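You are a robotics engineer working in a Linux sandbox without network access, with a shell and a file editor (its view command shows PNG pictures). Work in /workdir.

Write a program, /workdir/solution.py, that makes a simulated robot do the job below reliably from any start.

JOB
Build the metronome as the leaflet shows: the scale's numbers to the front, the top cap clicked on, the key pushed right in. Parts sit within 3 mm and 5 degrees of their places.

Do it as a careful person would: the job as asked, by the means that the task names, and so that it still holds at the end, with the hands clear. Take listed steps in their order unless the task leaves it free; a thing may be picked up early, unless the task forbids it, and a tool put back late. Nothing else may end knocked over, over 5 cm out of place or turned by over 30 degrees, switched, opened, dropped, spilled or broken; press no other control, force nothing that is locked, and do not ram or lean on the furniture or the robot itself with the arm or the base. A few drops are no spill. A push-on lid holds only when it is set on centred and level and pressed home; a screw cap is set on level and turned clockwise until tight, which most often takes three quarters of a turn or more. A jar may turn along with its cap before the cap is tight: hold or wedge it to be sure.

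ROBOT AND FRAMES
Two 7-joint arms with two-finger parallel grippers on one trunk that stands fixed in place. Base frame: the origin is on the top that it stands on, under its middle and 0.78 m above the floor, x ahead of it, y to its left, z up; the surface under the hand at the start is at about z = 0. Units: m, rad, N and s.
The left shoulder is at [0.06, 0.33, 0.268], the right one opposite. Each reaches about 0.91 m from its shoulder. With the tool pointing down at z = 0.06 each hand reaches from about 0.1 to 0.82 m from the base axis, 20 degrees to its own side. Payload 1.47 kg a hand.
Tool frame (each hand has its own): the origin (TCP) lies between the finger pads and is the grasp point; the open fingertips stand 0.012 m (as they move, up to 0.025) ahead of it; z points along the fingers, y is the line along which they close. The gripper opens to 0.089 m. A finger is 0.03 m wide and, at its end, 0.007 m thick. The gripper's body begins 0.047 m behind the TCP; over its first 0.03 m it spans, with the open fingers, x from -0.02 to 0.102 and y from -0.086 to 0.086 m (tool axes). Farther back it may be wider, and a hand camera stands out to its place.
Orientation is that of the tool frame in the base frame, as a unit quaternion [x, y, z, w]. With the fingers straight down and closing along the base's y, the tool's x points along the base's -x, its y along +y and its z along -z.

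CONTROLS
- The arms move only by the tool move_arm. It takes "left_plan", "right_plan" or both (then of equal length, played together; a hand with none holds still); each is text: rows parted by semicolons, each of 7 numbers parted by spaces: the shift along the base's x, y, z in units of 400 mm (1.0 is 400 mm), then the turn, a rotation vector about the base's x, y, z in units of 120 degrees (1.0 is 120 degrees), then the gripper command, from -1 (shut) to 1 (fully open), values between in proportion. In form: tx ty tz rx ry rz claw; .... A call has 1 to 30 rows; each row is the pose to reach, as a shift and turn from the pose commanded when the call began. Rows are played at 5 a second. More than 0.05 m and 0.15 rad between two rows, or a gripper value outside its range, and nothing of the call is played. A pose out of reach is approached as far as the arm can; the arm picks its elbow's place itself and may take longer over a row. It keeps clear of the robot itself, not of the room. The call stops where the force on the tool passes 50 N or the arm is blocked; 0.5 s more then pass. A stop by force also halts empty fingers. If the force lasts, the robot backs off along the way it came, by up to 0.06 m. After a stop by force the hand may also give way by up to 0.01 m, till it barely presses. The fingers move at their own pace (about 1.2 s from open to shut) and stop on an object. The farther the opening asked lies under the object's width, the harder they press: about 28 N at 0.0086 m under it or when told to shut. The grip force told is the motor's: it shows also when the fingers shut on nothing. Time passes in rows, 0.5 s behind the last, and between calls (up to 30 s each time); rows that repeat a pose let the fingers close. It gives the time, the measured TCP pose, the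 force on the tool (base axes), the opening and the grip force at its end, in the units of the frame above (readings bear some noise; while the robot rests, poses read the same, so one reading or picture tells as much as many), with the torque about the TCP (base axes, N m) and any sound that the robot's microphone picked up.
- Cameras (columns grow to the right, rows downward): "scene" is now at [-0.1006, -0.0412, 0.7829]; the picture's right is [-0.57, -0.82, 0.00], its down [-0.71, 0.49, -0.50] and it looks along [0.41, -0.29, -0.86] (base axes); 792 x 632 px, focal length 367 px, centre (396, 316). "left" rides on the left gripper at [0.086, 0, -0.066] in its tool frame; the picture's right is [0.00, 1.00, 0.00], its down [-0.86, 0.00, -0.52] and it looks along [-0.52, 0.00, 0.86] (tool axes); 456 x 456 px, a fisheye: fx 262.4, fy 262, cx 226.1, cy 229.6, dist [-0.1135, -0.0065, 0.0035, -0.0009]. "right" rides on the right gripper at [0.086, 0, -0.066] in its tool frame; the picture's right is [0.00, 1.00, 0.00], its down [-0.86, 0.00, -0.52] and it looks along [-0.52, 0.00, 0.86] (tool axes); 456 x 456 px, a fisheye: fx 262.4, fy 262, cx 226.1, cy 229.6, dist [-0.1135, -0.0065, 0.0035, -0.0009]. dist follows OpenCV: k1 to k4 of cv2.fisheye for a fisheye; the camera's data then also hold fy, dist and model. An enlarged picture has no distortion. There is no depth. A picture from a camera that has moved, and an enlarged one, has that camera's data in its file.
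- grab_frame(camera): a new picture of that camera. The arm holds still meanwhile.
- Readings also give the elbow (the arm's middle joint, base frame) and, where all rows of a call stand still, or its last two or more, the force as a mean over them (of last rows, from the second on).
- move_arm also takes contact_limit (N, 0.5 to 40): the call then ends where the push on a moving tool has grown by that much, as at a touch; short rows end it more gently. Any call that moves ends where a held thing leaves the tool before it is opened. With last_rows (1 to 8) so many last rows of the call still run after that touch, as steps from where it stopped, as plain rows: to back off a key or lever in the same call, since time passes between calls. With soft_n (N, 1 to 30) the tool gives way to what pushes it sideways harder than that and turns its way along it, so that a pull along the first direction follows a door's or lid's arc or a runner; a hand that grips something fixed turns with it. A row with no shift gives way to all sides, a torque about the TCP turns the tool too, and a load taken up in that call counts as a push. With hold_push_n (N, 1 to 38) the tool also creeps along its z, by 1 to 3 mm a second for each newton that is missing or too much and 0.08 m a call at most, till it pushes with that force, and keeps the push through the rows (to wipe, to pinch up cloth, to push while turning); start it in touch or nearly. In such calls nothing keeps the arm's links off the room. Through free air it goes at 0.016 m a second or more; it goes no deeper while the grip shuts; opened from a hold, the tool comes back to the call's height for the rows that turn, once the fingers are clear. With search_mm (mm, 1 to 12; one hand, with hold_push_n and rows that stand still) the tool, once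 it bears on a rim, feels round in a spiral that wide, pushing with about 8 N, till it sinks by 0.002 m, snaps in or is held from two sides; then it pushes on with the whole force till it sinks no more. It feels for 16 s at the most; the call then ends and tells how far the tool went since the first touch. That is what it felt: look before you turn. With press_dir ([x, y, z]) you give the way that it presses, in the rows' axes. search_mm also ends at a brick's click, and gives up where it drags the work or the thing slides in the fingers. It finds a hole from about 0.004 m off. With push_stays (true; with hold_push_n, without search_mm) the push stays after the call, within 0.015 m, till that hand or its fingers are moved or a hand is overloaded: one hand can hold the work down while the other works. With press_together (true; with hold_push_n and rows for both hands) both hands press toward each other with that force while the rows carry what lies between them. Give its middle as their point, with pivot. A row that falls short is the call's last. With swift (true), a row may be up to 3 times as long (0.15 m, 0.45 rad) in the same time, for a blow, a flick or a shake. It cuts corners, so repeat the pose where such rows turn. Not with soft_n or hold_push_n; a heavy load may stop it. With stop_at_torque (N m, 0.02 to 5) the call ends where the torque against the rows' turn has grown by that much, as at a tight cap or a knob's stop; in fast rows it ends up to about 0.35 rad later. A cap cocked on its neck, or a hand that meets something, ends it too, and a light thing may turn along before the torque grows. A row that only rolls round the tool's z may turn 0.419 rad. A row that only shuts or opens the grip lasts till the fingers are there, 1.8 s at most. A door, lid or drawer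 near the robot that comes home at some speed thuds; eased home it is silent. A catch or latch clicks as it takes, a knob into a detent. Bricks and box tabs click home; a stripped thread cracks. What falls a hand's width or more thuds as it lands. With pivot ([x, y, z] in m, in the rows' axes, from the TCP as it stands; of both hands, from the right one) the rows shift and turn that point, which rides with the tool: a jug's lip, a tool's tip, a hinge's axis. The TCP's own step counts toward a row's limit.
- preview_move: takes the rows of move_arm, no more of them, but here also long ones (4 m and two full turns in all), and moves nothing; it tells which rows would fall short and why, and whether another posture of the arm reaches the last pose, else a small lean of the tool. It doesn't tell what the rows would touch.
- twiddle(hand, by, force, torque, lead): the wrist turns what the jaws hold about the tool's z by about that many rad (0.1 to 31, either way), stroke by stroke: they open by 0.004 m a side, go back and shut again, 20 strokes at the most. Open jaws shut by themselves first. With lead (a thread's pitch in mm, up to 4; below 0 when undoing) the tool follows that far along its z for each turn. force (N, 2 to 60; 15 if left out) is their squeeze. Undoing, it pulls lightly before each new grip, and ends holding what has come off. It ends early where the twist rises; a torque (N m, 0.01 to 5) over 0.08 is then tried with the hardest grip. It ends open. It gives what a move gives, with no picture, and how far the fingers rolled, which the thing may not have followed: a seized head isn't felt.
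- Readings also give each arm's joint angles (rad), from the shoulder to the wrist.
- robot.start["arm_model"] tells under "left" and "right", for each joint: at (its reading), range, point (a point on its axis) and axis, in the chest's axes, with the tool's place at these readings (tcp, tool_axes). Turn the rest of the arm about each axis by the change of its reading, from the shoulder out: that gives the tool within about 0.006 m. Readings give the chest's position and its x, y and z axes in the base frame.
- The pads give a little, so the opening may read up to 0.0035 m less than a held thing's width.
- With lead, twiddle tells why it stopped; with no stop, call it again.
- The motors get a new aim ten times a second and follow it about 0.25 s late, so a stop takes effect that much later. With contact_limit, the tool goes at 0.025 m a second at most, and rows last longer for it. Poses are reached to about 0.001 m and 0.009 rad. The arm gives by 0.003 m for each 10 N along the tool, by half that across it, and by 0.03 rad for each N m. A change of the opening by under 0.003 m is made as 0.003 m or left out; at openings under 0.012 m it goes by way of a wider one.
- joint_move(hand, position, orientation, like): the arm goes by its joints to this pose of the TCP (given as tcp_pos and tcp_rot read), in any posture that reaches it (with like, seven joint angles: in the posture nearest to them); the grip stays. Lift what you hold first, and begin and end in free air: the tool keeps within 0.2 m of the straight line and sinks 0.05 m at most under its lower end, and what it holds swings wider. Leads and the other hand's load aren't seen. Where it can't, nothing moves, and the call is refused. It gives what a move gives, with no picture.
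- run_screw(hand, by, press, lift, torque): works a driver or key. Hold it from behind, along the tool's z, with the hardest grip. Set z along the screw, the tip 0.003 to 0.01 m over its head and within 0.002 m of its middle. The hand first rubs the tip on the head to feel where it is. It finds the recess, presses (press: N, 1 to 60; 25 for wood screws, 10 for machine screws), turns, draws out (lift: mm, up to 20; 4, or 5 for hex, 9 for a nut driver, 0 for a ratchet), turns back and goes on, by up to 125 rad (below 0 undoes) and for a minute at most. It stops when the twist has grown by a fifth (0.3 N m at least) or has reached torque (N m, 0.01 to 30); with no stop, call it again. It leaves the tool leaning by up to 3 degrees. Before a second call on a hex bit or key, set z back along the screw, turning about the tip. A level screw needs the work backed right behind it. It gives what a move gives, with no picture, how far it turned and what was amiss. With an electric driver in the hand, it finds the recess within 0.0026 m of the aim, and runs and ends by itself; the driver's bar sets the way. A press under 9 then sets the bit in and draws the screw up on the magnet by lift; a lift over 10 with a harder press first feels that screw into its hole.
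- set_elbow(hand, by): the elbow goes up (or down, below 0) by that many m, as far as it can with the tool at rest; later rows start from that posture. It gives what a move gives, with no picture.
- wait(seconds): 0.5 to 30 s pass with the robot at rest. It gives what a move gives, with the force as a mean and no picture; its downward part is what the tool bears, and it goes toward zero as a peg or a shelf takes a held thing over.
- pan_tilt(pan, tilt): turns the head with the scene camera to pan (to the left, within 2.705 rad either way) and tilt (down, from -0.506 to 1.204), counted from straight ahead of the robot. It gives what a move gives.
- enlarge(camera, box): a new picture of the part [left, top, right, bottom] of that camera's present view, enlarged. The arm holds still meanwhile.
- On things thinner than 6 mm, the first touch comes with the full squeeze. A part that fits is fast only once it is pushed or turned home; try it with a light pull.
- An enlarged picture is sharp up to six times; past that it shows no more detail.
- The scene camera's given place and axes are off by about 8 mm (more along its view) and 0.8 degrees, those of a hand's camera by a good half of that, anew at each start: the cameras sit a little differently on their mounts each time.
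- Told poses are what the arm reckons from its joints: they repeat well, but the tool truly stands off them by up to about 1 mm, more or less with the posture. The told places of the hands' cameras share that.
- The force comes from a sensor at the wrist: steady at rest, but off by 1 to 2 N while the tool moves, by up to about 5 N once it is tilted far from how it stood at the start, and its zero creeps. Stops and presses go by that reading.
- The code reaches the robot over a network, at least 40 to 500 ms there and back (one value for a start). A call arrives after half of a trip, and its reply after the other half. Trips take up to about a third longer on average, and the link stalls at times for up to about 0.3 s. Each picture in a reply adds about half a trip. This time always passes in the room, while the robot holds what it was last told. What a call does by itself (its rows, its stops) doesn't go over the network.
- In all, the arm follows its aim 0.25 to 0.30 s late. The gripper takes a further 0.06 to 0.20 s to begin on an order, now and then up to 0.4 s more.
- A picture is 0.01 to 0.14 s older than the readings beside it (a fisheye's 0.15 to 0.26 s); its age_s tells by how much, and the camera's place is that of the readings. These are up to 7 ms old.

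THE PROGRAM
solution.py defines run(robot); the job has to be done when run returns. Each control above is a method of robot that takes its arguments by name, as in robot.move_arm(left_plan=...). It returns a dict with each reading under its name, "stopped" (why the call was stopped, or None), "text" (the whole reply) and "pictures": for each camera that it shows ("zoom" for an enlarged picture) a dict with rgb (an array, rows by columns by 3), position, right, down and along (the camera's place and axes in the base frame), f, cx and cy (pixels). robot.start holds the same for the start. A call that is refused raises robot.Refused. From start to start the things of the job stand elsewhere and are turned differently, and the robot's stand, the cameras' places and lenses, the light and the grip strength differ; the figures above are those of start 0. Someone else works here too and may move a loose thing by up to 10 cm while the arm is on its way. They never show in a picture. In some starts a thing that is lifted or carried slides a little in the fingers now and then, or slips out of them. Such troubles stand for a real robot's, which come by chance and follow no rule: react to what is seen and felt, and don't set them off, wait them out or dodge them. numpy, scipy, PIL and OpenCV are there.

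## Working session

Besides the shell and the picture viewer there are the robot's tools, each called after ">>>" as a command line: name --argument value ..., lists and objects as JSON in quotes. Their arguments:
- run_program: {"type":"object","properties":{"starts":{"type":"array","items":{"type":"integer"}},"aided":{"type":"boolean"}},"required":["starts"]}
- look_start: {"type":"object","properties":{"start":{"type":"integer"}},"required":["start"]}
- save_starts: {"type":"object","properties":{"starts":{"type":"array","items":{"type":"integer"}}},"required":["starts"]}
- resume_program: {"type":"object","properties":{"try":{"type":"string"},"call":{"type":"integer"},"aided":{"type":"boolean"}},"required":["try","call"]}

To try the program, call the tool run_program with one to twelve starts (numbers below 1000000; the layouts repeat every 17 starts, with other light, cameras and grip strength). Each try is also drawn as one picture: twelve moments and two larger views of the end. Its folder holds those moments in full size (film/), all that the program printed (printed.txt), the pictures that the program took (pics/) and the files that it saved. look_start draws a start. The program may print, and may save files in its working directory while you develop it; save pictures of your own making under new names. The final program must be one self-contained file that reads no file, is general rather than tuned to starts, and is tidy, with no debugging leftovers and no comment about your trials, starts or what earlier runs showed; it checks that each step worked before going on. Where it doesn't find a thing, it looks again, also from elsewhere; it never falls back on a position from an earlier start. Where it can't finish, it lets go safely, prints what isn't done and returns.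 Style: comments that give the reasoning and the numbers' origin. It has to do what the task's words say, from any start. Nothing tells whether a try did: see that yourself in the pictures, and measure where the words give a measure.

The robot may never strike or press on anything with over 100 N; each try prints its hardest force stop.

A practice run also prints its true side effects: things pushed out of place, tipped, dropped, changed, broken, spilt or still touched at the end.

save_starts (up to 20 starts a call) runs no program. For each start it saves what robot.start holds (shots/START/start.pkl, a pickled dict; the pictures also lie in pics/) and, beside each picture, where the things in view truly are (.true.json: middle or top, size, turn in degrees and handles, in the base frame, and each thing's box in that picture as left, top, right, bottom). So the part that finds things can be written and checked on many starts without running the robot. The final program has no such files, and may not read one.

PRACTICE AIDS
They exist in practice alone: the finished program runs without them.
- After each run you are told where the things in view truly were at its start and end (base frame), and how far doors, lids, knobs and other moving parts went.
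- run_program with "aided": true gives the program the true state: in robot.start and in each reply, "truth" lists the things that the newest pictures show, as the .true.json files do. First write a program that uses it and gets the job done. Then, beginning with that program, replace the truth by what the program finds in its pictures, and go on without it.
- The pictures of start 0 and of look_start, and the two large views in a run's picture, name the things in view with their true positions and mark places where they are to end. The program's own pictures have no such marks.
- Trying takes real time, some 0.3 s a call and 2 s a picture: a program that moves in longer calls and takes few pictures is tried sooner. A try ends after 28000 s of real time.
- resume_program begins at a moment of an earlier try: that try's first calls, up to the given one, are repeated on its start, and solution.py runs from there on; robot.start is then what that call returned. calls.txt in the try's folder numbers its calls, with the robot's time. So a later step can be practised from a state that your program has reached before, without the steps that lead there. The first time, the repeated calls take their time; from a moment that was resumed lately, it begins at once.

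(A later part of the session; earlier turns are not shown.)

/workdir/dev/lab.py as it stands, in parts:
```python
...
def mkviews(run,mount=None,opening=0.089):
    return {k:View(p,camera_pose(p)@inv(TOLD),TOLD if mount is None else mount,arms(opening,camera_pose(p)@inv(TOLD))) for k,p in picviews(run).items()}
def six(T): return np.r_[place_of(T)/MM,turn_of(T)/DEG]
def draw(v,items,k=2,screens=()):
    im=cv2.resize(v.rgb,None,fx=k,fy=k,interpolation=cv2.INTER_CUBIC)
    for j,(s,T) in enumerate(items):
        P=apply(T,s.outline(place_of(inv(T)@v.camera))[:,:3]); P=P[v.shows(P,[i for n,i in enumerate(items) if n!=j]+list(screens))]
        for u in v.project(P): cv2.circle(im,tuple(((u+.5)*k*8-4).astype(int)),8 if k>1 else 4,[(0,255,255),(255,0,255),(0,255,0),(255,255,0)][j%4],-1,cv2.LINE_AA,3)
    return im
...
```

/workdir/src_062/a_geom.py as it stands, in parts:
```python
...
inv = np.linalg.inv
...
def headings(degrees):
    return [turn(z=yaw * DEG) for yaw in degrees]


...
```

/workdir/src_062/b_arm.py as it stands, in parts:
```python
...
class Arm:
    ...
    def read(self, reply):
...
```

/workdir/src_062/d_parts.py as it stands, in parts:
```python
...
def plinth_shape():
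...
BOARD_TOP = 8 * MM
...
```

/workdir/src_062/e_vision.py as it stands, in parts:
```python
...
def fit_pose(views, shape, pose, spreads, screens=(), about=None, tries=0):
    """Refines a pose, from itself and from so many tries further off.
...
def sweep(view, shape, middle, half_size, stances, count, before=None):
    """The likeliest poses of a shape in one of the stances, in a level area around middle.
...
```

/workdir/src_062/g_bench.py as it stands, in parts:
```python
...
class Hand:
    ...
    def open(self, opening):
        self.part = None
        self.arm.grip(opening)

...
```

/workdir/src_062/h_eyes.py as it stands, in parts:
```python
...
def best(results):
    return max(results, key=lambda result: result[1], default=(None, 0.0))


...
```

```bash
cd /workdir && cat dev/pm.py && python dev/pm.py 063_start3002 3 600 9 12 14; cat src/e_vision.py src/f_camera.py
```

```text
import sys,cv2,numpy as np
run=sys.argv[1]; cols=int(sys.argv[2]); S=int(sys.argv[3]); ims=[]
for n in sys.argv[4:]:
    im=cv2.imread(f'/workdir/runs/{run}/pics/{int(n):03d}_zoom.png'); k=S/max(im.shape[:2])
    im=cv2.resize((255*(im/255.)**0.7).astype(np.uint8),None,fx=k,fy=k,interpolation=cv2.INTER_AREA)
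    o=np.zeros((S,S,3),np.uint8); o[:im.shape[0],:im.shape[1]]=im[:S,:S]; cv2.putText(o,n,(4,14),0,0.5,(0,255,255),1); ims.append(o)
while len(ims)%cols: ims.append(ims[0]*0)
cv2.imwrite('/tmp/m.png',np.vstack([np.hstack(ims[i:i+cols]) for i in range(0,len(ims),cols)]))


# -------------------------------------------------------------------- vision

def camera_pose(picture):
    pose = shift(*picture["position"])
    axes = np.array([picture["right"], picture["down"], picture["along"]]).T
    pose[:3, :3] = Rotation.from_matrix(axes).as_matrix()
    return pose


def sample(image, pixels):
    pixels = pixels.astype(np.float32)
    return cv2.remap(image, pixels[..., 0], pixels[..., 1], cv2.INTER_LINEAR,
                     borderMode=cv2.BORDER_REPLICATE)


class View:
    """An enlarged picture, with the tool's pose and the camera's mount on it."""

    def __init__(self, picture, tool, mount, arms):
        self.rgb, self.focal = picture["rgb"], picture["f"]
        self.centre = np.array([picture["cx"], picture["cy"]]) - 0.5
        self.tool, self.mount = tool, mount
        self.from_side = len(arms) > 1
        self.hands = [(hand_shape(arm.opening), arm.pose) for arm in arms]
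        # The root brings edges in the shade up to those in the light.
        self.image = cv2.GaussianBlur(np.sqrt((self.rgb.astype(np.float32) + 4) / 259), (0, 0), 0.8)
        self.directions = directions(self.image)

    @property
    def camera(self):
        return self.tool @ self.mount

    def project(self, points):
        local = apply(inv(self.camera), points)
        return self.focal * local[..., :2] / np.maximum(local[..., 2:], 1e-6) + self.centre

    def shows(self, points, screens=()):
        pixels = self.project(points)
        shown = ((pixels > 4) & (pixels < np.array(self.rgb.shape[1::-1]) - 5)).all(axis=1)
        for shape, pose in [*self.hands, *screens]:
            back = inv(pose)
            shown[shown] = ~shape.hides(apply(back, points[shown]), place_of(back @ self.camera))
        return shown

    def edges(self, shape, pose, screens=()):
        """The shape's edge points that this picture would show."""
        edges = shape.outline(place_of(inv(pose) @ self.camera))
        return edges[self.shows(apply(pose, edges[:, :3]), screens)]

    def match(self, shape, pose, reach, screens=()):
        """Seeks an edge in the picture within reach of each seen edge point."""
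        edges = self.edges(shape, pose, screens)
        return Matches(self, edges, pose, reach) if len(edges) > 3 else None


class Matches:
    """For edge points of a shape, the lines in a picture that they belong on."""

    def __init__(self, view, edges, pose, reach):
        self.view, self.points = view, edges[:, :3]
        pixels = view.project(apply(pose, self.points))
        along = unit(view.project(apply(pose, self.points + 0.1 * MM * edges[:, 3:])) - pixels)
        self.normals = along[:, ::-1] * (1, -1)
        depth = apply(inv(view.camera) @ pose, self.points)[:, 2]
        self.pixel = depth / view.focal                 # a pixel's size at each point
        span = np.maximum(reach / self.pixel, 2.0)[:, None]
        steps = np.arange(-np.ceil(span.max()) - 2, np.ceil(span.max()) + 3)
        across = pixels[:, None] + steps[None, :, None] * self.normals[:, None]
        # Averaging along the edge takes out the grain.
        strips = [sample(view.image, across + side * along[:, None])
                  for side in np.linspace(-3, 3, 5)]
        slope = norm(np.gradient(np.mean(strips, axis=0), axis=1), axis=2)
        before, here, after = slope[:, :-2], slope[:, 1:-1], slope[:, 2:]
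        steps = steps[1:-1]
        peaks = (here >= before) & (here > after) & (np.abs(steps) <= span)
        best = (peaks * here * np.exp(-(steps / span) ** 2)).argmax(axis=1)
        pick = np.arange(len(best)), best
        bend = np.maximum(2 * here[pick] - before[pick] - after[pick], 1e-9)
        offset = steps[best] + np.clip((after[pick] - before[pick]) / (2 * bend), -0.5, 0.5)
        self.targets = pixels + offset[:, None] * self.normals
        # An edge counts as far as it stands out from the grain and runs the right way.
        strength = (peaks * here)[pick] ** 2
        lengthwise = (norm(strips[-1] - strips[0], axis=2)[:, 1:-1][pick] / 6) ** 2
        self.trust = strength / (strength + 8 * lengthwise + 0.008 ** 2)

    def misses(self, pose):
        """How far each point lies off its line, in m at the thing."""
        pixels = self.view.project(apply(pose, self.points))
        return ((pixels - self.targets) * self.normals).sum(axis=1) * self.pixel


def fit(arrange, spreads, start, reaches=(3, 2, 1.2, 0.8, 0.8)):
    """Finds the numbers that lay shapes on the edges in pictures.

    arrange(numbers) gives a list of (view, shape, pose, screens). spreads tells
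    how far from zero each number is expected, and reaches how far edges are
    sought in each round, in mm; start is the first guess, in spreads. Returns the
    numbers and the share of the edge points that lie on an edge in the end.
    """
    scaled = start

    def misses(scaled):
        return np.concatenate([found.misses(item[2]) for found, item
                               in zip(matches, arrange(scaled * spreads)) if found])

    for reach in reaches:
        matches = [view.match(shape, pose, reach * MM, screens)
                   for view, shape, pose, screens in arrange(scaled * spreads)]
        if not any(matches):
            return scaled * spreads, 0.0
        trust = np.concatenate([found.trust for found in matches if found])
        # An edge is known to half a pixel, and its bevel adds a fifth of a mm.
        noise = np.hypot(np.concatenate([found.pixel for found in matches if found]) / 2, 0.2 * MM)
        miss = misses(scaled)
        slopes = np.stack([(misses(scaled + step) - miss) / 0.01
                           for step in 0.01 * np.eye(len(scaled))], axis=1)
        change = np.zeros(len(scaled))
        for _ in range(4):
            scale = np.maximum(noise, reach * MM / 3)
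            weights = trust / (1 + ((miss + slopes @ change) / scale) ** 2)
            # Neighbours on an edge err alike: about ten count as one.
            weighted = slopes.T * weights / (10 * scale ** 2)
            change = -np.linalg.solve(weighted @ slopes + np.eye(len(scaled)),
                                      weighted @ miss + scaled)
        scaled = scaled + change
    return scaled * spreads, np.mean(trust * np.exp(-(misses(scaled) / (2.5 * noise)) ** 2))


def directions(image):
    """For each pixel, which way an edge runs there and how clearly.

    A direction is given by its doubled angle, which is the same for light on
    dark and dark on light.
    """
    dy, dx = np.gradient(image, axis=(0, 1))
    doubled = np.dstack([(dy * dy - dx * dx).sum(axis=2), (-2 * dx * dy).sum(axis=2)])
    return doubled / ((dx * dx + dy * dy).sum(axis=2, keepdims=True) + 0.02 ** 2)


def doubled(tangents):
    angle = 2 * np.arctan2(tangents[..., 1], tangents[..., 0])
    return np.stack([np.cos(angle), np.sin(angle)], axis=-1)


def guesses(views, shape, pose, spreads, screens, about, count):
    """The likeliest of many random changes to a pose, in spreads.

    The best of each lot, judged on blurred pictures, are scattered again, more
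    narrowly and with less blur.
    """
    seen = [(view, view.edges(shape, pose, screens)) for view in views if count]
    seen = [(view, edges[::len(edges) // 100 + 1]) for view, edges in seen if len(edges)]
    if not seen:
        return []

    def placed(points, changes):
        turns = Rotation.from_rotvec((changes * spreads)[:, 3:]).as_matrix()
        points = apply(inv(about) @ pose, points) @ turns.transpose(0, 2, 1)
        return apply(about, points + (changes * spreads)[:, None, :3])

    def ranked(changes, blur):
        score = 0
        for view, edges in seen:
            pixels = view.project(placed(edges[:, :3], changes))
            tangents = view.project(placed(edges[:, :3] + MM * edges[:, 3:], changes)) - pixels
            width = max(blur * view.focal / norm(place_of(about) - place_of(view.camera)), 1.0)
            field = sample(cv2.GaussianBlur(view.directions, (0, 0), width), pixels)
            score = score + (field * doubled(tangents)).sum(axis=(1, 2))
        return changes[np.argsort(-score)]

    chance, blur, scatter = np.random.default_rng(0), max(spreads[:3].max() / 4, 1.3 * MM), 0.2
    changes = ranked(chance.normal(0, 1.3, (2500, 6)), blur)
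    while blur > MM:
        blur *= 0.55
        changes = ranked(np.repeat(changes[:100], 15, axis=0) + chance.normal(0, scatter, (1500, 6)), blur)
        scatter *= 0.55
    points, chosen = placed(seen[0][1][:, :3], changes), []
    while len(changes) and len(chosen) < count:
        chosen.append(changes[0])
        apart = np.abs(points - points[0]).max(axis=(1, 2)) > 3 * MM
        changes, points = changes[apart], points[apart]
    return chosen


def fit_pose(views, shape, pose, spreads, screens=(), about=None, tries=0):
    """Refines a pose, from itself and from so many tries further off.

    spreads are three shifts (mm) and three turns (degrees) in the frame about, by
    default the shape's own. Returns the pose and its share of edges found.
    """
    about = pose if about is None else about
    within = inv(about) @ pose
    spreads = np.array(spreads) * np.repeat([MM, DEG], 3)

    def arrange(numbers):
        there = about @ nudge(numbers[:6]) @ within
        return [(view, shape, shift(*numbers[6:] * view.from_side) @ there, screens) for view in views]

    starts = [np.zeros(6)] + guesses(views, shape, pose, spreads, screens, about, tries)
    if any(view.from_side for view in views):
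        # The two arms agree to about a mm, so the left camera may show it shifted by that.
        spreads, starts = np.r_[spreads, [0.8 * MM] * 3], np.pad(starts, ((0, 0), (0, 3)))
    # Of two fits that are about as good, the nearer one is the likelier.
    numbers, share = max((fit(arrange, spreads, start) for start in starts),
                         key=lambda result: result[1] - 0.01 * norm(result[0] / (spreads + 1e-9)))
    return about @ nudge(numbers[:6]) @ within, share


def sweep(view, shape, middle, half_size, stances, count, before=None):
    """The likeliest poses of a shape in one of the stances, in a level area around middle.

    The picture is laid flat at each height where the shape has level edges.
    There the edges look the same wherever the shape stands, so that one
    correlation tries all places. What an earlier view before shows too counts less.
    """
    cell = max(1.2 * norm(place_of(view.camera) - middle) / view.focal, 0.7 * MM)
    margin = int(max(norm(apply(stance, shape.points())[:, :2], axis=1).max() for stance in stances) / cell) + 5
    xs, ys = (np.arange(-int(half / cell) - margin, int(half / cell) + margin + 1) * cell
              for half in half_size)
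    grid = np.stack(np.meshgrid(xs, ys, 0.0), axis=-1).reshape(-1, 3) + middle

    @lru_cache(maxsize=None)
    def field(view, height):
        pixels = view.project(grid + (0, 0, height)).reshape(len(ys), len(xs), 2)
        inside = ((pixels > 1) & (pixels < np.array(view.rgb.shape[1::-1]) - 2)).all(axis=2)
        return directions(sample(view.image, pixels)) * inside[..., None]

    def scores(view, stamps):
        return cv2.GaussianBlur(sum(cv2.matchTemplate(field(view, height), stamp, cv2.TM_CCORR)
                                    for height, stamp in stamps.items()), (0, 0), 0.7)

    found = []
    for stance in stances:
        edges = shape.outline(apply(inv(stance), place_of(view.camera) - middle))
        edges = np.c_[apply(stance, edges[:, :3]), edges[:, 3:] @ stance[:3, :3].T]
        edges = edges[np.abs(edges[:, 5]) < 0.7]
        cells = np.round(edges[:, :2] / cell).astype(int) + margin
        heights = np.where(np.abs(edges[:, 5]) < 0.01, edges[:, 2].round(3), 4 * (edges[:, 2] / 4).round(3))
        stamps = {height: np.zeros((2 * margin + 1, 2 * margin + 1, 2), np.float32) for height in heights}
        for height, (column, row), angle in zip(heights, cells, doubled(edges[:, 3:])):
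            stamps[height][row, column] += angle / len(edges)
        score = scores(view, stamps)
        if before:
            score -= 0.7 * np.maximum(cv2.dilate(scores(before, stamps), np.ones((3, 3))), 0)
        rows, columns = np.nonzero(score == cv2.dilate(score, np.ones((9, 9))))
        for index in np.argsort(-score[rows, columns])[:count]:
            row, column = rows[index], columns[index]
            place = middle + np.array([xs[column + margin], ys[row + margin], 0])
            found.append((score[row, column], shift(*place) @ stance))
    poses = []
    for _, pose in sorted(found, key=lambda item: -item[0]):
        if all(norm(place_of(pose) - place_of(other)) > 4 * MM
               or norm(turn_of(inv(other) @ pose)) > 20 * DEG for other in poses):
            poses.append(pose)
            if len(poses) == count:
                break
    return poses


class Camera:
    """The camera on a hand. The other hand may be in its view, too."""

    def __init__(self, robot, arm, *other):
        self.robot, self.arm, self.arms = robot, arm, (arm, *other)
        self.lens = robot.start["pictures"][arm.side]
        self.told_mount = inv(arm.pose) @ camera_pose(self.lens)
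        self.mount = self.told_mount

    def look(self, points, margin=0.0):
        """An enlarged picture that holds the points, with a margin round them."""
        lens = self.lens
        local = apply(inv(self.arm.pose @ self.mount), points)
        angle = np.minimum(np.arccos(unit(local)[:, 2]), 1.1)
        radius = angle * np.polyval([*lens["dist"][::-1], 1], angle ** 2)
        pixels = lens["f"] * radius[:, None] * unit(local[:, :2]) + (lens["cx"], lens["cy"])
        size = np.array(lens["rgb"].shape[1::-1])
        extra = lens["f"] * margin / norm(local, axis=1).mean()
        low, high = pixels.min(axis=0) - extra, pixels.max(axis=0) + extra
        # No smaller than a sixth, past which nothing is gained, and off the fisheye's rim.
        middle = np.clip((low + high) / 2, size / 7, size * 6 / 7)
        low = np.maximum(np.minimum(low, middle - size / 12), size / 20)
        high = np.minimum(np.maximum(high, middle + size / 12), size * 19 / 20)
        box = [int(round(number)) for number in (*low, *high)]
        picture = self.robot.enlarge(camera=self.arm.side, box=box)["pictures"]["zoom"]
        # The picture's data give the tool's pose more finely than the readings do.
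        tool = camera_pose(picture) @ inv(self.told_mount)
        return View(picture, tool, self.mount, self.arms)

    def calibrate(self, sightings, points):
        """Finds the mount with which all sightings of one fixed thing agree.

        Each sighting is a view and the pose at which it showed the thing.
        Returns the thing's true pose and the worst view's miss in pixels.
        """
        targets = [view.project(apply(pose, points)) for view, pose in sightings]
        first, mount = sightings[0][1], self.mount
        level = shift(first[0, 3], first[1, 3], BOARD_TOP) @ turn(z=yaw_of(first))
        # The mount's stated error; the thing is level on the board as far as the arm is true.
        spreads = np.array([4 * MM] * 3 + [0.5 * DEG] * 3 + [20 * MM, 20 * MM, 0.4 * MM]
                           + [0.15 * DEG, 0.15 * DEG, 3 * DEG])

        def misses(scaled):
            numbers, parts = scaled * spreads, []
            for (view, _), target in zip(sightings, targets):
                view.mount = self.mount = mount @ nudge(numbers[:6])
                parts.append(view.project(apply(level @ nudge(numbers[6:]), points)) - target)
            return np.array(parts)

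        scaled = least_squares(lambda scaled: np.r_[misses(scaled).ravel(), scaled],
                               np.zeros(12), loss="soft_l1").x
        return level @ nudge((scaled * spreads)[6:]), norm(misses(scaled), axis=2).mean(axis=1).max()
```

View /tmp/m.png

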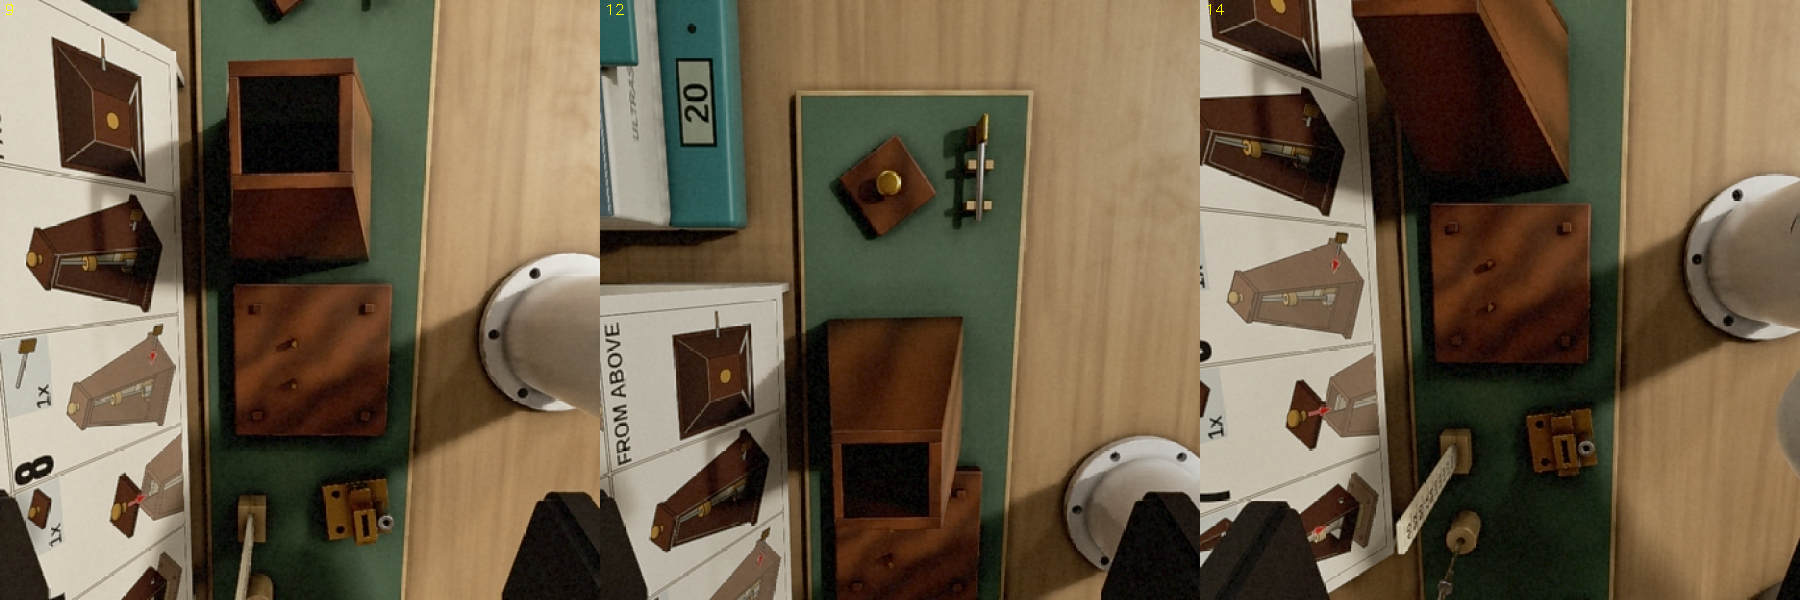

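```bash
cd /workdir && cat dev/lab.py dev/mock.py | head -120; cat runs/063_start3002/pics/009_zoom.json; ls dev
```

```text
import sys,glob; sys.path.insert(0,'/workdir/dev')
from off import loadlog,picviews,sheet,CAMR,pickle
for _f in sorted(glob.glob('/workdir/src/[a-z]_*.py')): exec(compile(open(_f).read(),_f,'exec'))
np.set_printoptions(precision=2,suppress=True,linewidth=170)
TOLD=shift(0.08647,0.0010,-0.06563); TOLD[:3,:3]=CAMR
from types import SimpleNamespace as NS
def arms(o,tool): return [NS(opening=a,pose=b) for a,b in (o if isinstance(o,list) else [(o,tool)])]
def mkviews(run,mount=None,opening=0.089):
    return {k:View(p,camera_pose(p)@inv(TOLD),TOLD if mount is None else mount,arms(opening,camera_pose(p)@inv(TOLD))) for k,p in picviews(run).items()}
def six(T): return np.r_[place_of(T)/MM,turn_of(T)/DEG]
def draw(v,items,k=2,screens=()):
    im=cv2.resize(v.rgb,None,fx=k,fy=k,interpolation=cv2.INTER_CUBIC)
    for j,(s,T) in enumerate(items):
        P=apply(T,s.outline(place_of(inv(T)@v.camera))[:,:3]); P=P[v.shows(P,[i for n,i in enumerate(items) if n!=j]+list(screens))]
        for u in v.project(P): cv2.circle(im,tuple(((u+.5)*k*8-4).astype(int)),8 if k>1 else 4,[(0,255,255),(255,0,255),(0,255,0),(255,255,0)][j%4],-1,cv2.LINE_AA,3)
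    return im
def edge_report(shape,obs,reach=1.2,names=None):
    """obs: (view,pose,screens). Per edge: best displacement (mm) and radius change."""
    out=[]
    for i,e in enumerate(list(shape.edges)+list(shape.barrels)):
        s=Shape(); s.solids=shape.solids
        if isinstance(e,tuple): s.barrels=[e]; P=e[0][:,:3]; t=e[0][0,3:]; kind='barrel'
        else: s.edges=[e]; P=e[:,:3]; t=e[0,3:]; kind='line' if np.allclose(e[:,3:],t) else 'ring'
        c=P.mean(0); A=[];b=[];w=[]
        for v,T,sc in obs:
            m=v.match(s,T,reach*MM,sc)
            if not m: continue
            r=m.misses(T); J=[(m.misses(T@shift(*d))-r)/1e-4 for d in np.eye(3)*1e-4]
            p0=m.points.copy(); d=p0-c
            if kind=='barrel': d-=np.outer(d@t,t)
            m.points=p0+unit(d)*1e-4*(kind!='line'); J.append((m.misses(T)-r)/1e-4)
            A.append(np.array(J).T); b.append(-r/MM); w.append(m.trust**2/(1+(m.pixel/0.0003)**2))
        if not A: continue
        A=np.vstack(A);b=np.concatenate(b);w=np.concatenate(w);x=np.zeros(4)
        if w.sum()<8: continue
        for _ in range(20):
            W=w/(1+((A@x-b)/0.2)**2); x=np.linalg.solve(A.T*W@A+np.eye(4)*0.3,A.T*W@b)
        print(i,kind,(c/MM).round(1),'xyz'[np.abs(t).argmax()] if kind!='ring' else 'r%.1f'%(norm(P[0]-c)/MM),x,'n%d'%w.sum(),'mad %.2f'%np.median(abs(A@x-b)))
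def note(*a): print(*[six(x) if getattr(x,'shape',0)==(4,4) else x for x in a])
def loadfits(run):
    L=loadlog(run); F=pickle.load(open(glob.glob(f'/workdir/runs/{run}/fits.pkl')[0],'rb')); V={}; S={}
    def sh(n):
        if n not in S: S[n]=globals()[n+'_shape']()
        return S[n]
    for f in F:
        for c,tool,m,o in f['views']:
            if c not in V: V[c]=View(L[c][2]['pictures']['zoom'],tool,m,arms(o,tool)); V[c].call=c; V[c].opening=o
        f['call']=c; f['views']=[V[v[0]] for v in f['views']]; f['name']=f['shape']; f['shape']=sh(f['shape']); f['screens']=[(sh(n),p) for n,p in f['screens'] if n]
    return F
def refit(f,**k): return fit_pose(**{**{q:f[q] for q in('views','shape','pose','spreads','screens','about','tries')},**k})
import os
if os.path.exists('/tmp/m.png'): os.remove('/tmp/m.png')
def crop(v,P,half,n=300):
    u=v.project(np.array([P]))[0]; s=v.focal/norm(P-place_of(v.camera))*half
    M=np.array([[2*s/n,0,u[0]-s],[0,2*s/n,u[1]-s]])
    return cv2.warpAffine(v.rgb,M,(n,n),flags=cv2.WARP_INVERSE_MAP|cv2.INTER_CUBIC)
exec(open('/workdir/dev/lab.py').read())
import json,time
NAMES={'movement':'clockwork movement','weight':'sliding weight','case':'pyramid case','cap':'top cap','scale':'tempo scale','rod':'pendulum rod','key':'winding key'}
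class Fake:
    def __init__(s,start=0):
        s.start=pickle.load(open(f'/workdir/shots/{start}/start.pkl','rb'))
    def preview_move(s,**k): return {'text':''}
def mkjob(start):
    j=Job(Fake(start)); T={}
    for f in glob.glob(f'/workdir/shots/{start}/pics/*.true.json'):
        for t in json.load(open(f))['things']: T[t['name']]=t
    B=shift(0.259,round(T['winding key']['centre'][1]+0.291,2),0.008)
    j.bench.board=j.bench["plinth"].pose=B
    for p in j.bench.kit[1:]:
        t=T[NAMES[p.name]]
        p.pose=B@p.holder if p.holder is not None else shift(*t['centre'][:2],0.008)@turn(z=(t['yaw']+90)*DEG)
    a=j.arm; a.wy=-np.pi/2; a.pose=a.aim=hand_pose(apply(B,(0,0,0.3)),a.wy)
    a.wound_yaw=lambda:a.wy
    def play(poses,**o):
        for p in poses: a.wy=wrap(yaw_of(p),middle=a.wy); a.pose=a.aim=p
        a.opening=a.asked or a.opening; a.last=poses
    a.play=play; a.unfold=lambda:0
    return j
{"position": [0.2885, -0.3886, 0.4207], "right": [-1.0, -0.0003, -0.0019], "down": [-0.0007, 0.9804, 0.1971], "along": [0.0018, 0.1971, -0.9804], "f": 378.2, "cx": 203.4, "cy": 272.7, "age_s": 0.208}base.py
build.sh
calls.py
capdata.py
e1.py
e2.py
e3.py
e4.py
e5.py
e6.py
e7.py
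e8.py
ed.py
end.py
fell.py
final.py
final_a.py
final_b.py
final_c.py
hunts.py
jt.py
lab.py
leads.py
lean.py
logger.py
m0.npy
mock.py
mont.py
n.sh
off.py
p.py
plan.py
pm.py
q.py
replan.py
replay.sh
rows.py
show.py
slip.sh
starts.py
swing.py
tr.py
upto.py
x_drop.py
x_elbow.py
x_replay.py
x_roll.py
x_side.py
x_slip.py
x_stat.py
x_tip.py
x_window.py
```

```bash
cd /workdir && cat > /tmp/t1.py <<'E'
exec(open('/workdir/dev/lab.py').read())
V=mkviews('063_start3002')
sh=plinth_shape(); ims=[]
for (k,v),y in zip(V.items(),(-0.33,-0.48,-0.26)):
    R=[fit_pose([v],sh,p,(5,5,5,.5,.5,2)) for p in sweep(v,sh,np.array([0.28,y,BOARD_TOP]),(0.12,0.2),headings(range(-20,21,4)),3)]
    for p,s in R: print(k,six(p),s)
    p,s=best(R); ims.append(draw(v,[(sh,p)],2))
    print(v.rgb.shape, v.rgb.mean())
cv2.imwrite('/tmp/m.png',np.hstack([ims[0][:1000],ims[2][:1000]])[...,::-1])
E
python /tmp/t1.py; grep -h "^sight" runs/0[345]*/printed.txt | awk '{print $2}' | sort -n | head -20; grep -h "sight" runs/05*/printed.txt | head; grep -n "def plinth_shape" -A16 src/d_parts.py
```

```text
9 [ 256.39 -308.81    5.65    0.1    -0.15   -0.17] 0.3733407560531615
9 [ 248.69 -308.64    4.      0.07    0.28    0.1 ] 0.3484465175302005
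9 [ 269.79 -308.86    8.2     0.09    0.02   -0.13] 0.3091638518500187
(456, 456, 3) 77.04750981071099
12 [ 261.17 -432.17    4.7     0.     -0.08   -0.17] 0.30854326217916256
12 [ 282.58 -601.47    5.6     0.      0.08   -0.1 ] 0.22533020676519583
12 [ 249.41 -334.01    8.6    -0.01    0.23    0.09] 0.25529139972944387
(456, 456, 3) 65.57144986919052
14 [ 252.74 -312.6    10.24   -0.04    0.17    0.13] 0.3173833343405165
14 [ 282.12 -312.46   11.25   -0.03   -0.17   -0.19] 0.2097940420027607
14 [ 256.49 -315.05    8.85    0.      0.01   -3.99] 0.2504184673897422
(456, 456, 3) 59.6579668744229
8:def plinth_shape():
9-    shape = Shape(3.0).block((-59.8, 59.8), (-59.8, 59.8), (0.5, 15.9), with_foot=True)
10-    for y in (-1, 1):
11-        shape.ring((14, 16 * y, 30), 1.7).barrel((14, 16 * y, 16), (14, 16 * y, 28), 3)
12-        for x in (-1, 1):
13-            shape.loop(rectangle((39 * x, 45 * x), (39 * y, 45 * y), 21))
14-            shape.screen((39 * x, 45 * x), (39 * y, 45 * y), (16, 21))
15-    for x in (-83.5, 83.5):                 # the mat's borders beside the plinth
16-        shape.line((x, -110, 0), (x, 110, 0))
17-    return shape
18-
19-
20-def movement_shape():
21-    shape = Shape().block((-26, 26), (-24, 24), (0, 13.9))
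22-    shape.block((-10, 6), (-24, 24), (14, 27.9)).block((-10, 6), (-12.9, 12.9), (28, 39.9))
23-    shape.loop(rectangle((-4.5, 0.4), (-9.6, 9.6), 40))
24-    shape.ring((16, -16, 13.9), 3.5).ring((16, 16, 13.9), 3.5)
```

View /tmp/m.png

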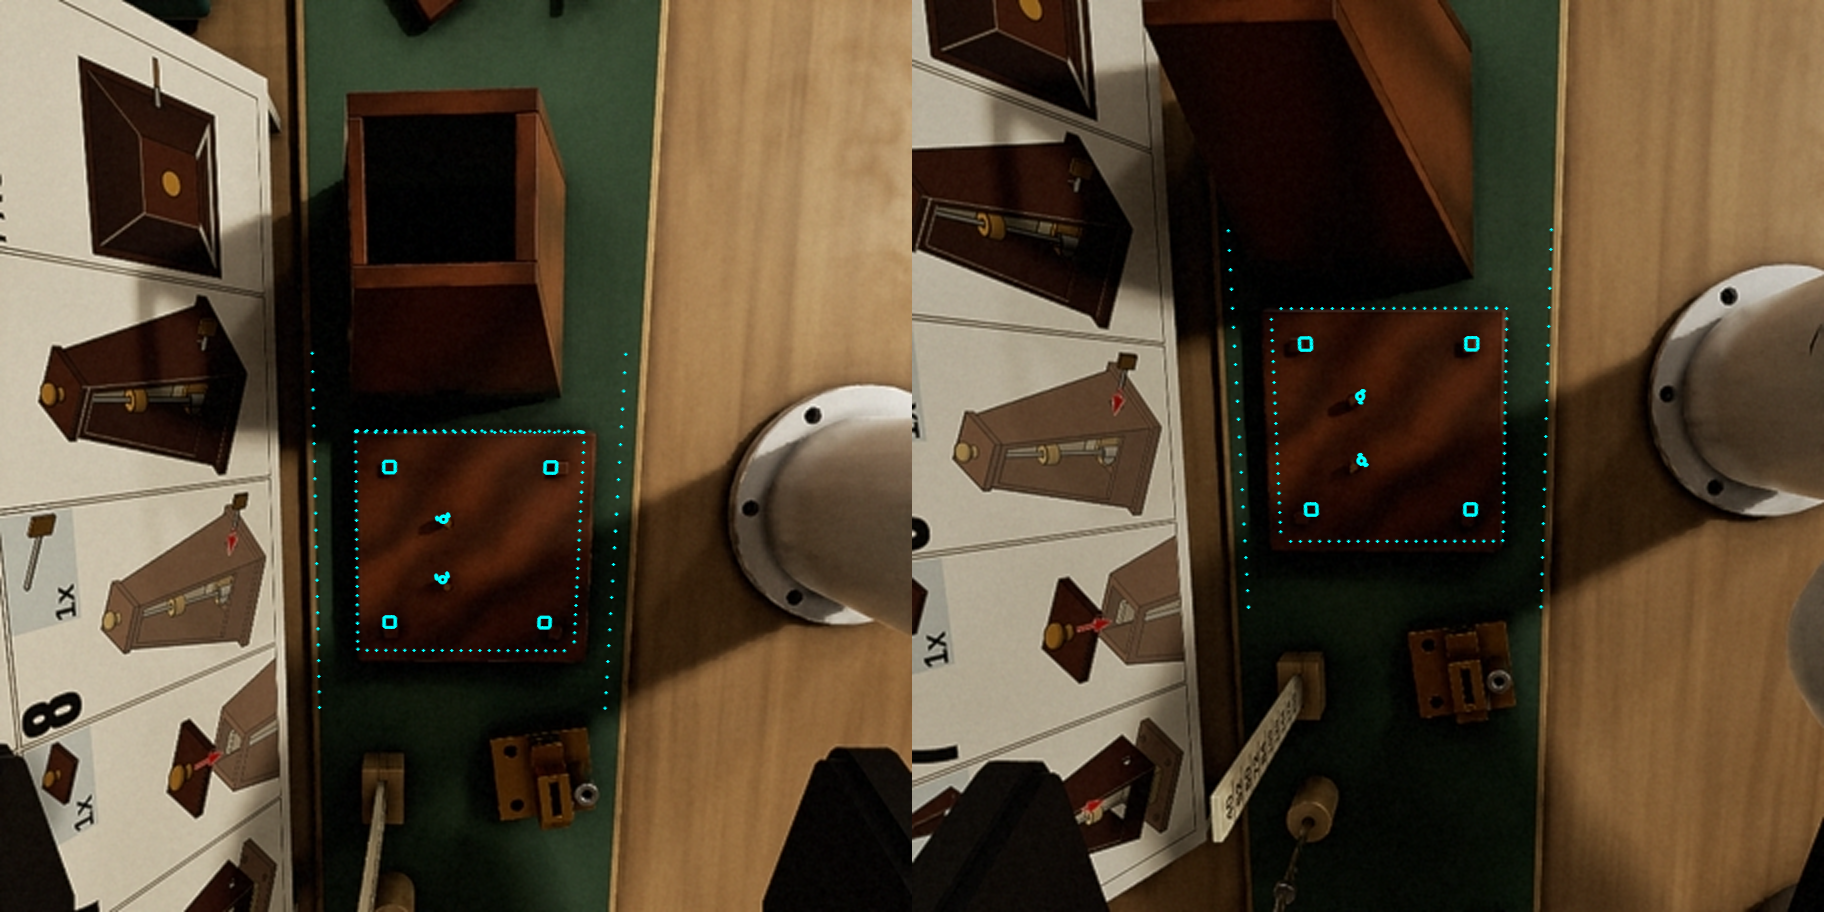

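```bash
cd /workdir && cat > /tmp/t1.py <<'E'
exec(open('/workdir/dev/lab.py').read())
V=mkviews('063_start3002')
sh=plinth_shape(); ims=[]
for (k,v),y in zip(V.items(),(-0.33,-0.48,-0.26)):
  for dz in (-0.015,0,0.008,0.015,0.02,0.03):
    R=[fit_pose([v],sh,p,(5,5,5,.5,.5,2)) for p in sweep(v,sh,np.array([0.28,y,BOARD_TOP+dz]),(0.12,0.2),headings(range(-20,21,4)),3)]
    p,s=best(R); print(k,dz,six(p),s)
import json
print(open('/workdir/runs/063_start3002/pics/000_right.json').read())
print(open('/workdir/runs/063_start3001/pics/000_right.json').read())
M=[]
for d in sorted(glob.glob('/workdir/runs/0[2-5]*/fits.pkl')):
    try:
        F=pickle.load(open(d,'rb'))
    except Exception as e: continue
    ms=[v[2] for f in F[:60] for v in f['views'] if not isinstance(v[3],list) or len(v[3])==1]
    if len(ms)>20:
        x=six(inv(ms[0])@ms[-1]); M.append(x)
M=np.unique(np.array(M).round(0),axis=0); print(len(M),M.std(0),abs(M).max(0)); print(np.sort(M[:,2]))
E
python /tmp/t1.py; cat dev/n.sh; for r in runs/04[0-9]_* runs/050*; do sh dev/n.sh $(basename $r) sight 2>/dev/null | head -6 | awk '{printf "%s ", $NF} END {print ""}'; done | grep -v '^$' | head -60
```

```text
9 -0.015 [ 256.5  -308.44    2.      0.1    -0.18   -0.23] 0.35606389684454015
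9 0 [ 256.39 -308.81    5.65    0.1    -0.15   -0.17] 0.3733407560531615
9 0.008 [ 254.47 -309.73   25.94    0.23    0.44    0.01] 0.6280386201349979
9 0.015 [ 254.5  -309.83   26.29    0.22    0.43    0.02] 0.6295906683722378
9 0.02 [ 254.52 -309.88   26.52    0.21    0.42    0.02] 0.6299897362717651
9 0.03 [ 254.58 -310.01   27.03    0.18    0.38    0.02] 0.6273684381075637
12 -0.015 [ 261.27 -430.27   -6.7     0.09    0.04    1.3 ] 0.3071283941231901
12 0 [ 261.17 -432.17    4.7     0.     -0.08   -0.17] 0.30854326217916256
12 0.008 [ 273.61 -433.67   19.52    0.1     0.02    0.19] 0.28604410384453366
12 0.015 [ 254.97 -310.38   27.      0.09    0.31   -0.05] 0.4221918902414155
12 0.02 [ 255.05 -310.82   27.64    0.07    0.29   -0.04] 0.42366556775957503
12 0.03 [ 257.29 -435.45   36.07    0.13   -0.01    0.09] 0.3275027349783605
14 -0.015 [ 251.96 -313.64   -0.04   -0.01    0.12   -0.12] 0.29016726624823347
14 0 [ 252.74 -312.6    10.24   -0.04    0.17    0.13] 0.3173833343405165
14 0.008 [ 254.28 -310.27   26.4     0.13    0.37   -0.13] 0.6306342822080752
14 0.015 [ 254.26 -310.3    26.75    0.14    0.38   -0.13] 0.6322454021081717
14 0.02 [ 254.25 -310.31   27.      0.14    0.39   -0.12] 0.6342042795841362
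14 0.03 [ 254.71 -310.56   30.75    0.02   -0.07   -0.05] 0.5410341325094327
{"position": [-0.0179, -0.7297, 0.3453], "right": [0.001, 1.0, 0.0012], "down": [0.8552, -0.0015, 0.5183], "along": [0.5183, 0.0005, -0.8552], "f": 262.4, "cx": 226.1, "cy": 229.6, "fy": 262.0, "dist": [-0.1135, -0.0065, 0.0035, -0.0009], "model": "fisheye", "age_s": 0.218}
{"position": [-0.0173, -0.7293, 0.373], "right": [-0.0007, 1.0, 0.0026], "down": [0.8556, -0.0008, 0.5176], "along": [0.5176, 0.0026, -0.8556], "f": 262.4, "cx": 226.1, "cy": 229.6, "fy": 262.0, "dist": [-0.1135, -0.0065, 0.0035, -0.0009], "model": "fisheye", "age_s": 0.199}
87 [2.27 2.71 6.65 0.   0.15 0.26] [ 6.  8. 15.  0.  1.  1.]
[-15. -15. -12. -12. -12. -11. -10. -10. -10.  -9.  -9.  -9.  -9.  -8.  -8.  -7.  -7.  -7.  -7.  -6.  -6.  -6.  -6.  -5.  -5.  -5.  -4.  -4.  -3.  -3.  -3.  -3.  -2.
  -2.  -2.  -2.  -2.  -2.  -2.  -1.  -1.  -1.  -1.  -1.   0.  -0.   0.   0.   0.   0.   0.   1.   1.   1.   1.   1.   1.   1.   1.   1.   2.   3.   3.   3.   3.   3.
   3.   3.   4.   4.   5.   5.   5.   6.   6.   7.   7.   8.   9.   9.   9.  10.  12.  12.  13.  14.  15.]
# usage: n.sh run [from-pattern]
sed -n "/${2:-.}/,\$p" /workdir/runs/$1/notes.txt | grep -v 'force on the tool changed' | cut -c1-220
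0.53 0.62 0.64 0.62 0.64 0.69 
0.49 0.59 0.57 0.55 0.58 0.60 
0.58 0.66 0.64 0.64 0.61 0.71 
0.57 0.62 0.65 0.65 0.64 0.69 
0.61 0.70 0.63 0.66 0.58 0.74 
0.58 0.69 0.66 0.65 0.58 0.70 
0.48 0.60 0.57 0.54 0.56 0.62 
0.53 0.63 0.62 0.59 0.61 0.67 
0.57 0.65 0.65 0.68 0.63 0.75 
0.55 0.62 0.62 0.63 0.59 0.69 
0.61 0.68 0.66 0.65 0.64 0.71 
0.63 0.67 0.63 0.62 0.61 0.71 
0.63 0.64 0.66 0.69 0.63 0.71 
0.53 0.59 0.61 0.61 0.58 0.67 
0.53 0.58 0.57 0.57 0.57 0.66 
0.62 0.67 0.65 0.65 0.63 0.72 
0.60 0.66 0.64 0.66 0.64 0.73 
0.64 0.68 0.64 0.65 0.64 0.71 
0.64 0.69 0.68 0.71 0.60 0.72 
0.56 0.60 0.63 0.63 0.60 0.63 
0.56 0.61 0.61 0.58 0.62 0.69 
0.60 0.64 0.63 0.64 0.61 0.74 
0.53 0.61 0.62 0.63 0.60 0.71 
0.60 0.69 0.63 0.66 0.65 0.73 
0.64 0.69 0.70 0.71 0.62 0.72 
0.57 0.62 0.63 0.63 0.58 0.64 
0.55 0.63 0.62 0.62 0.60 0.66 
```

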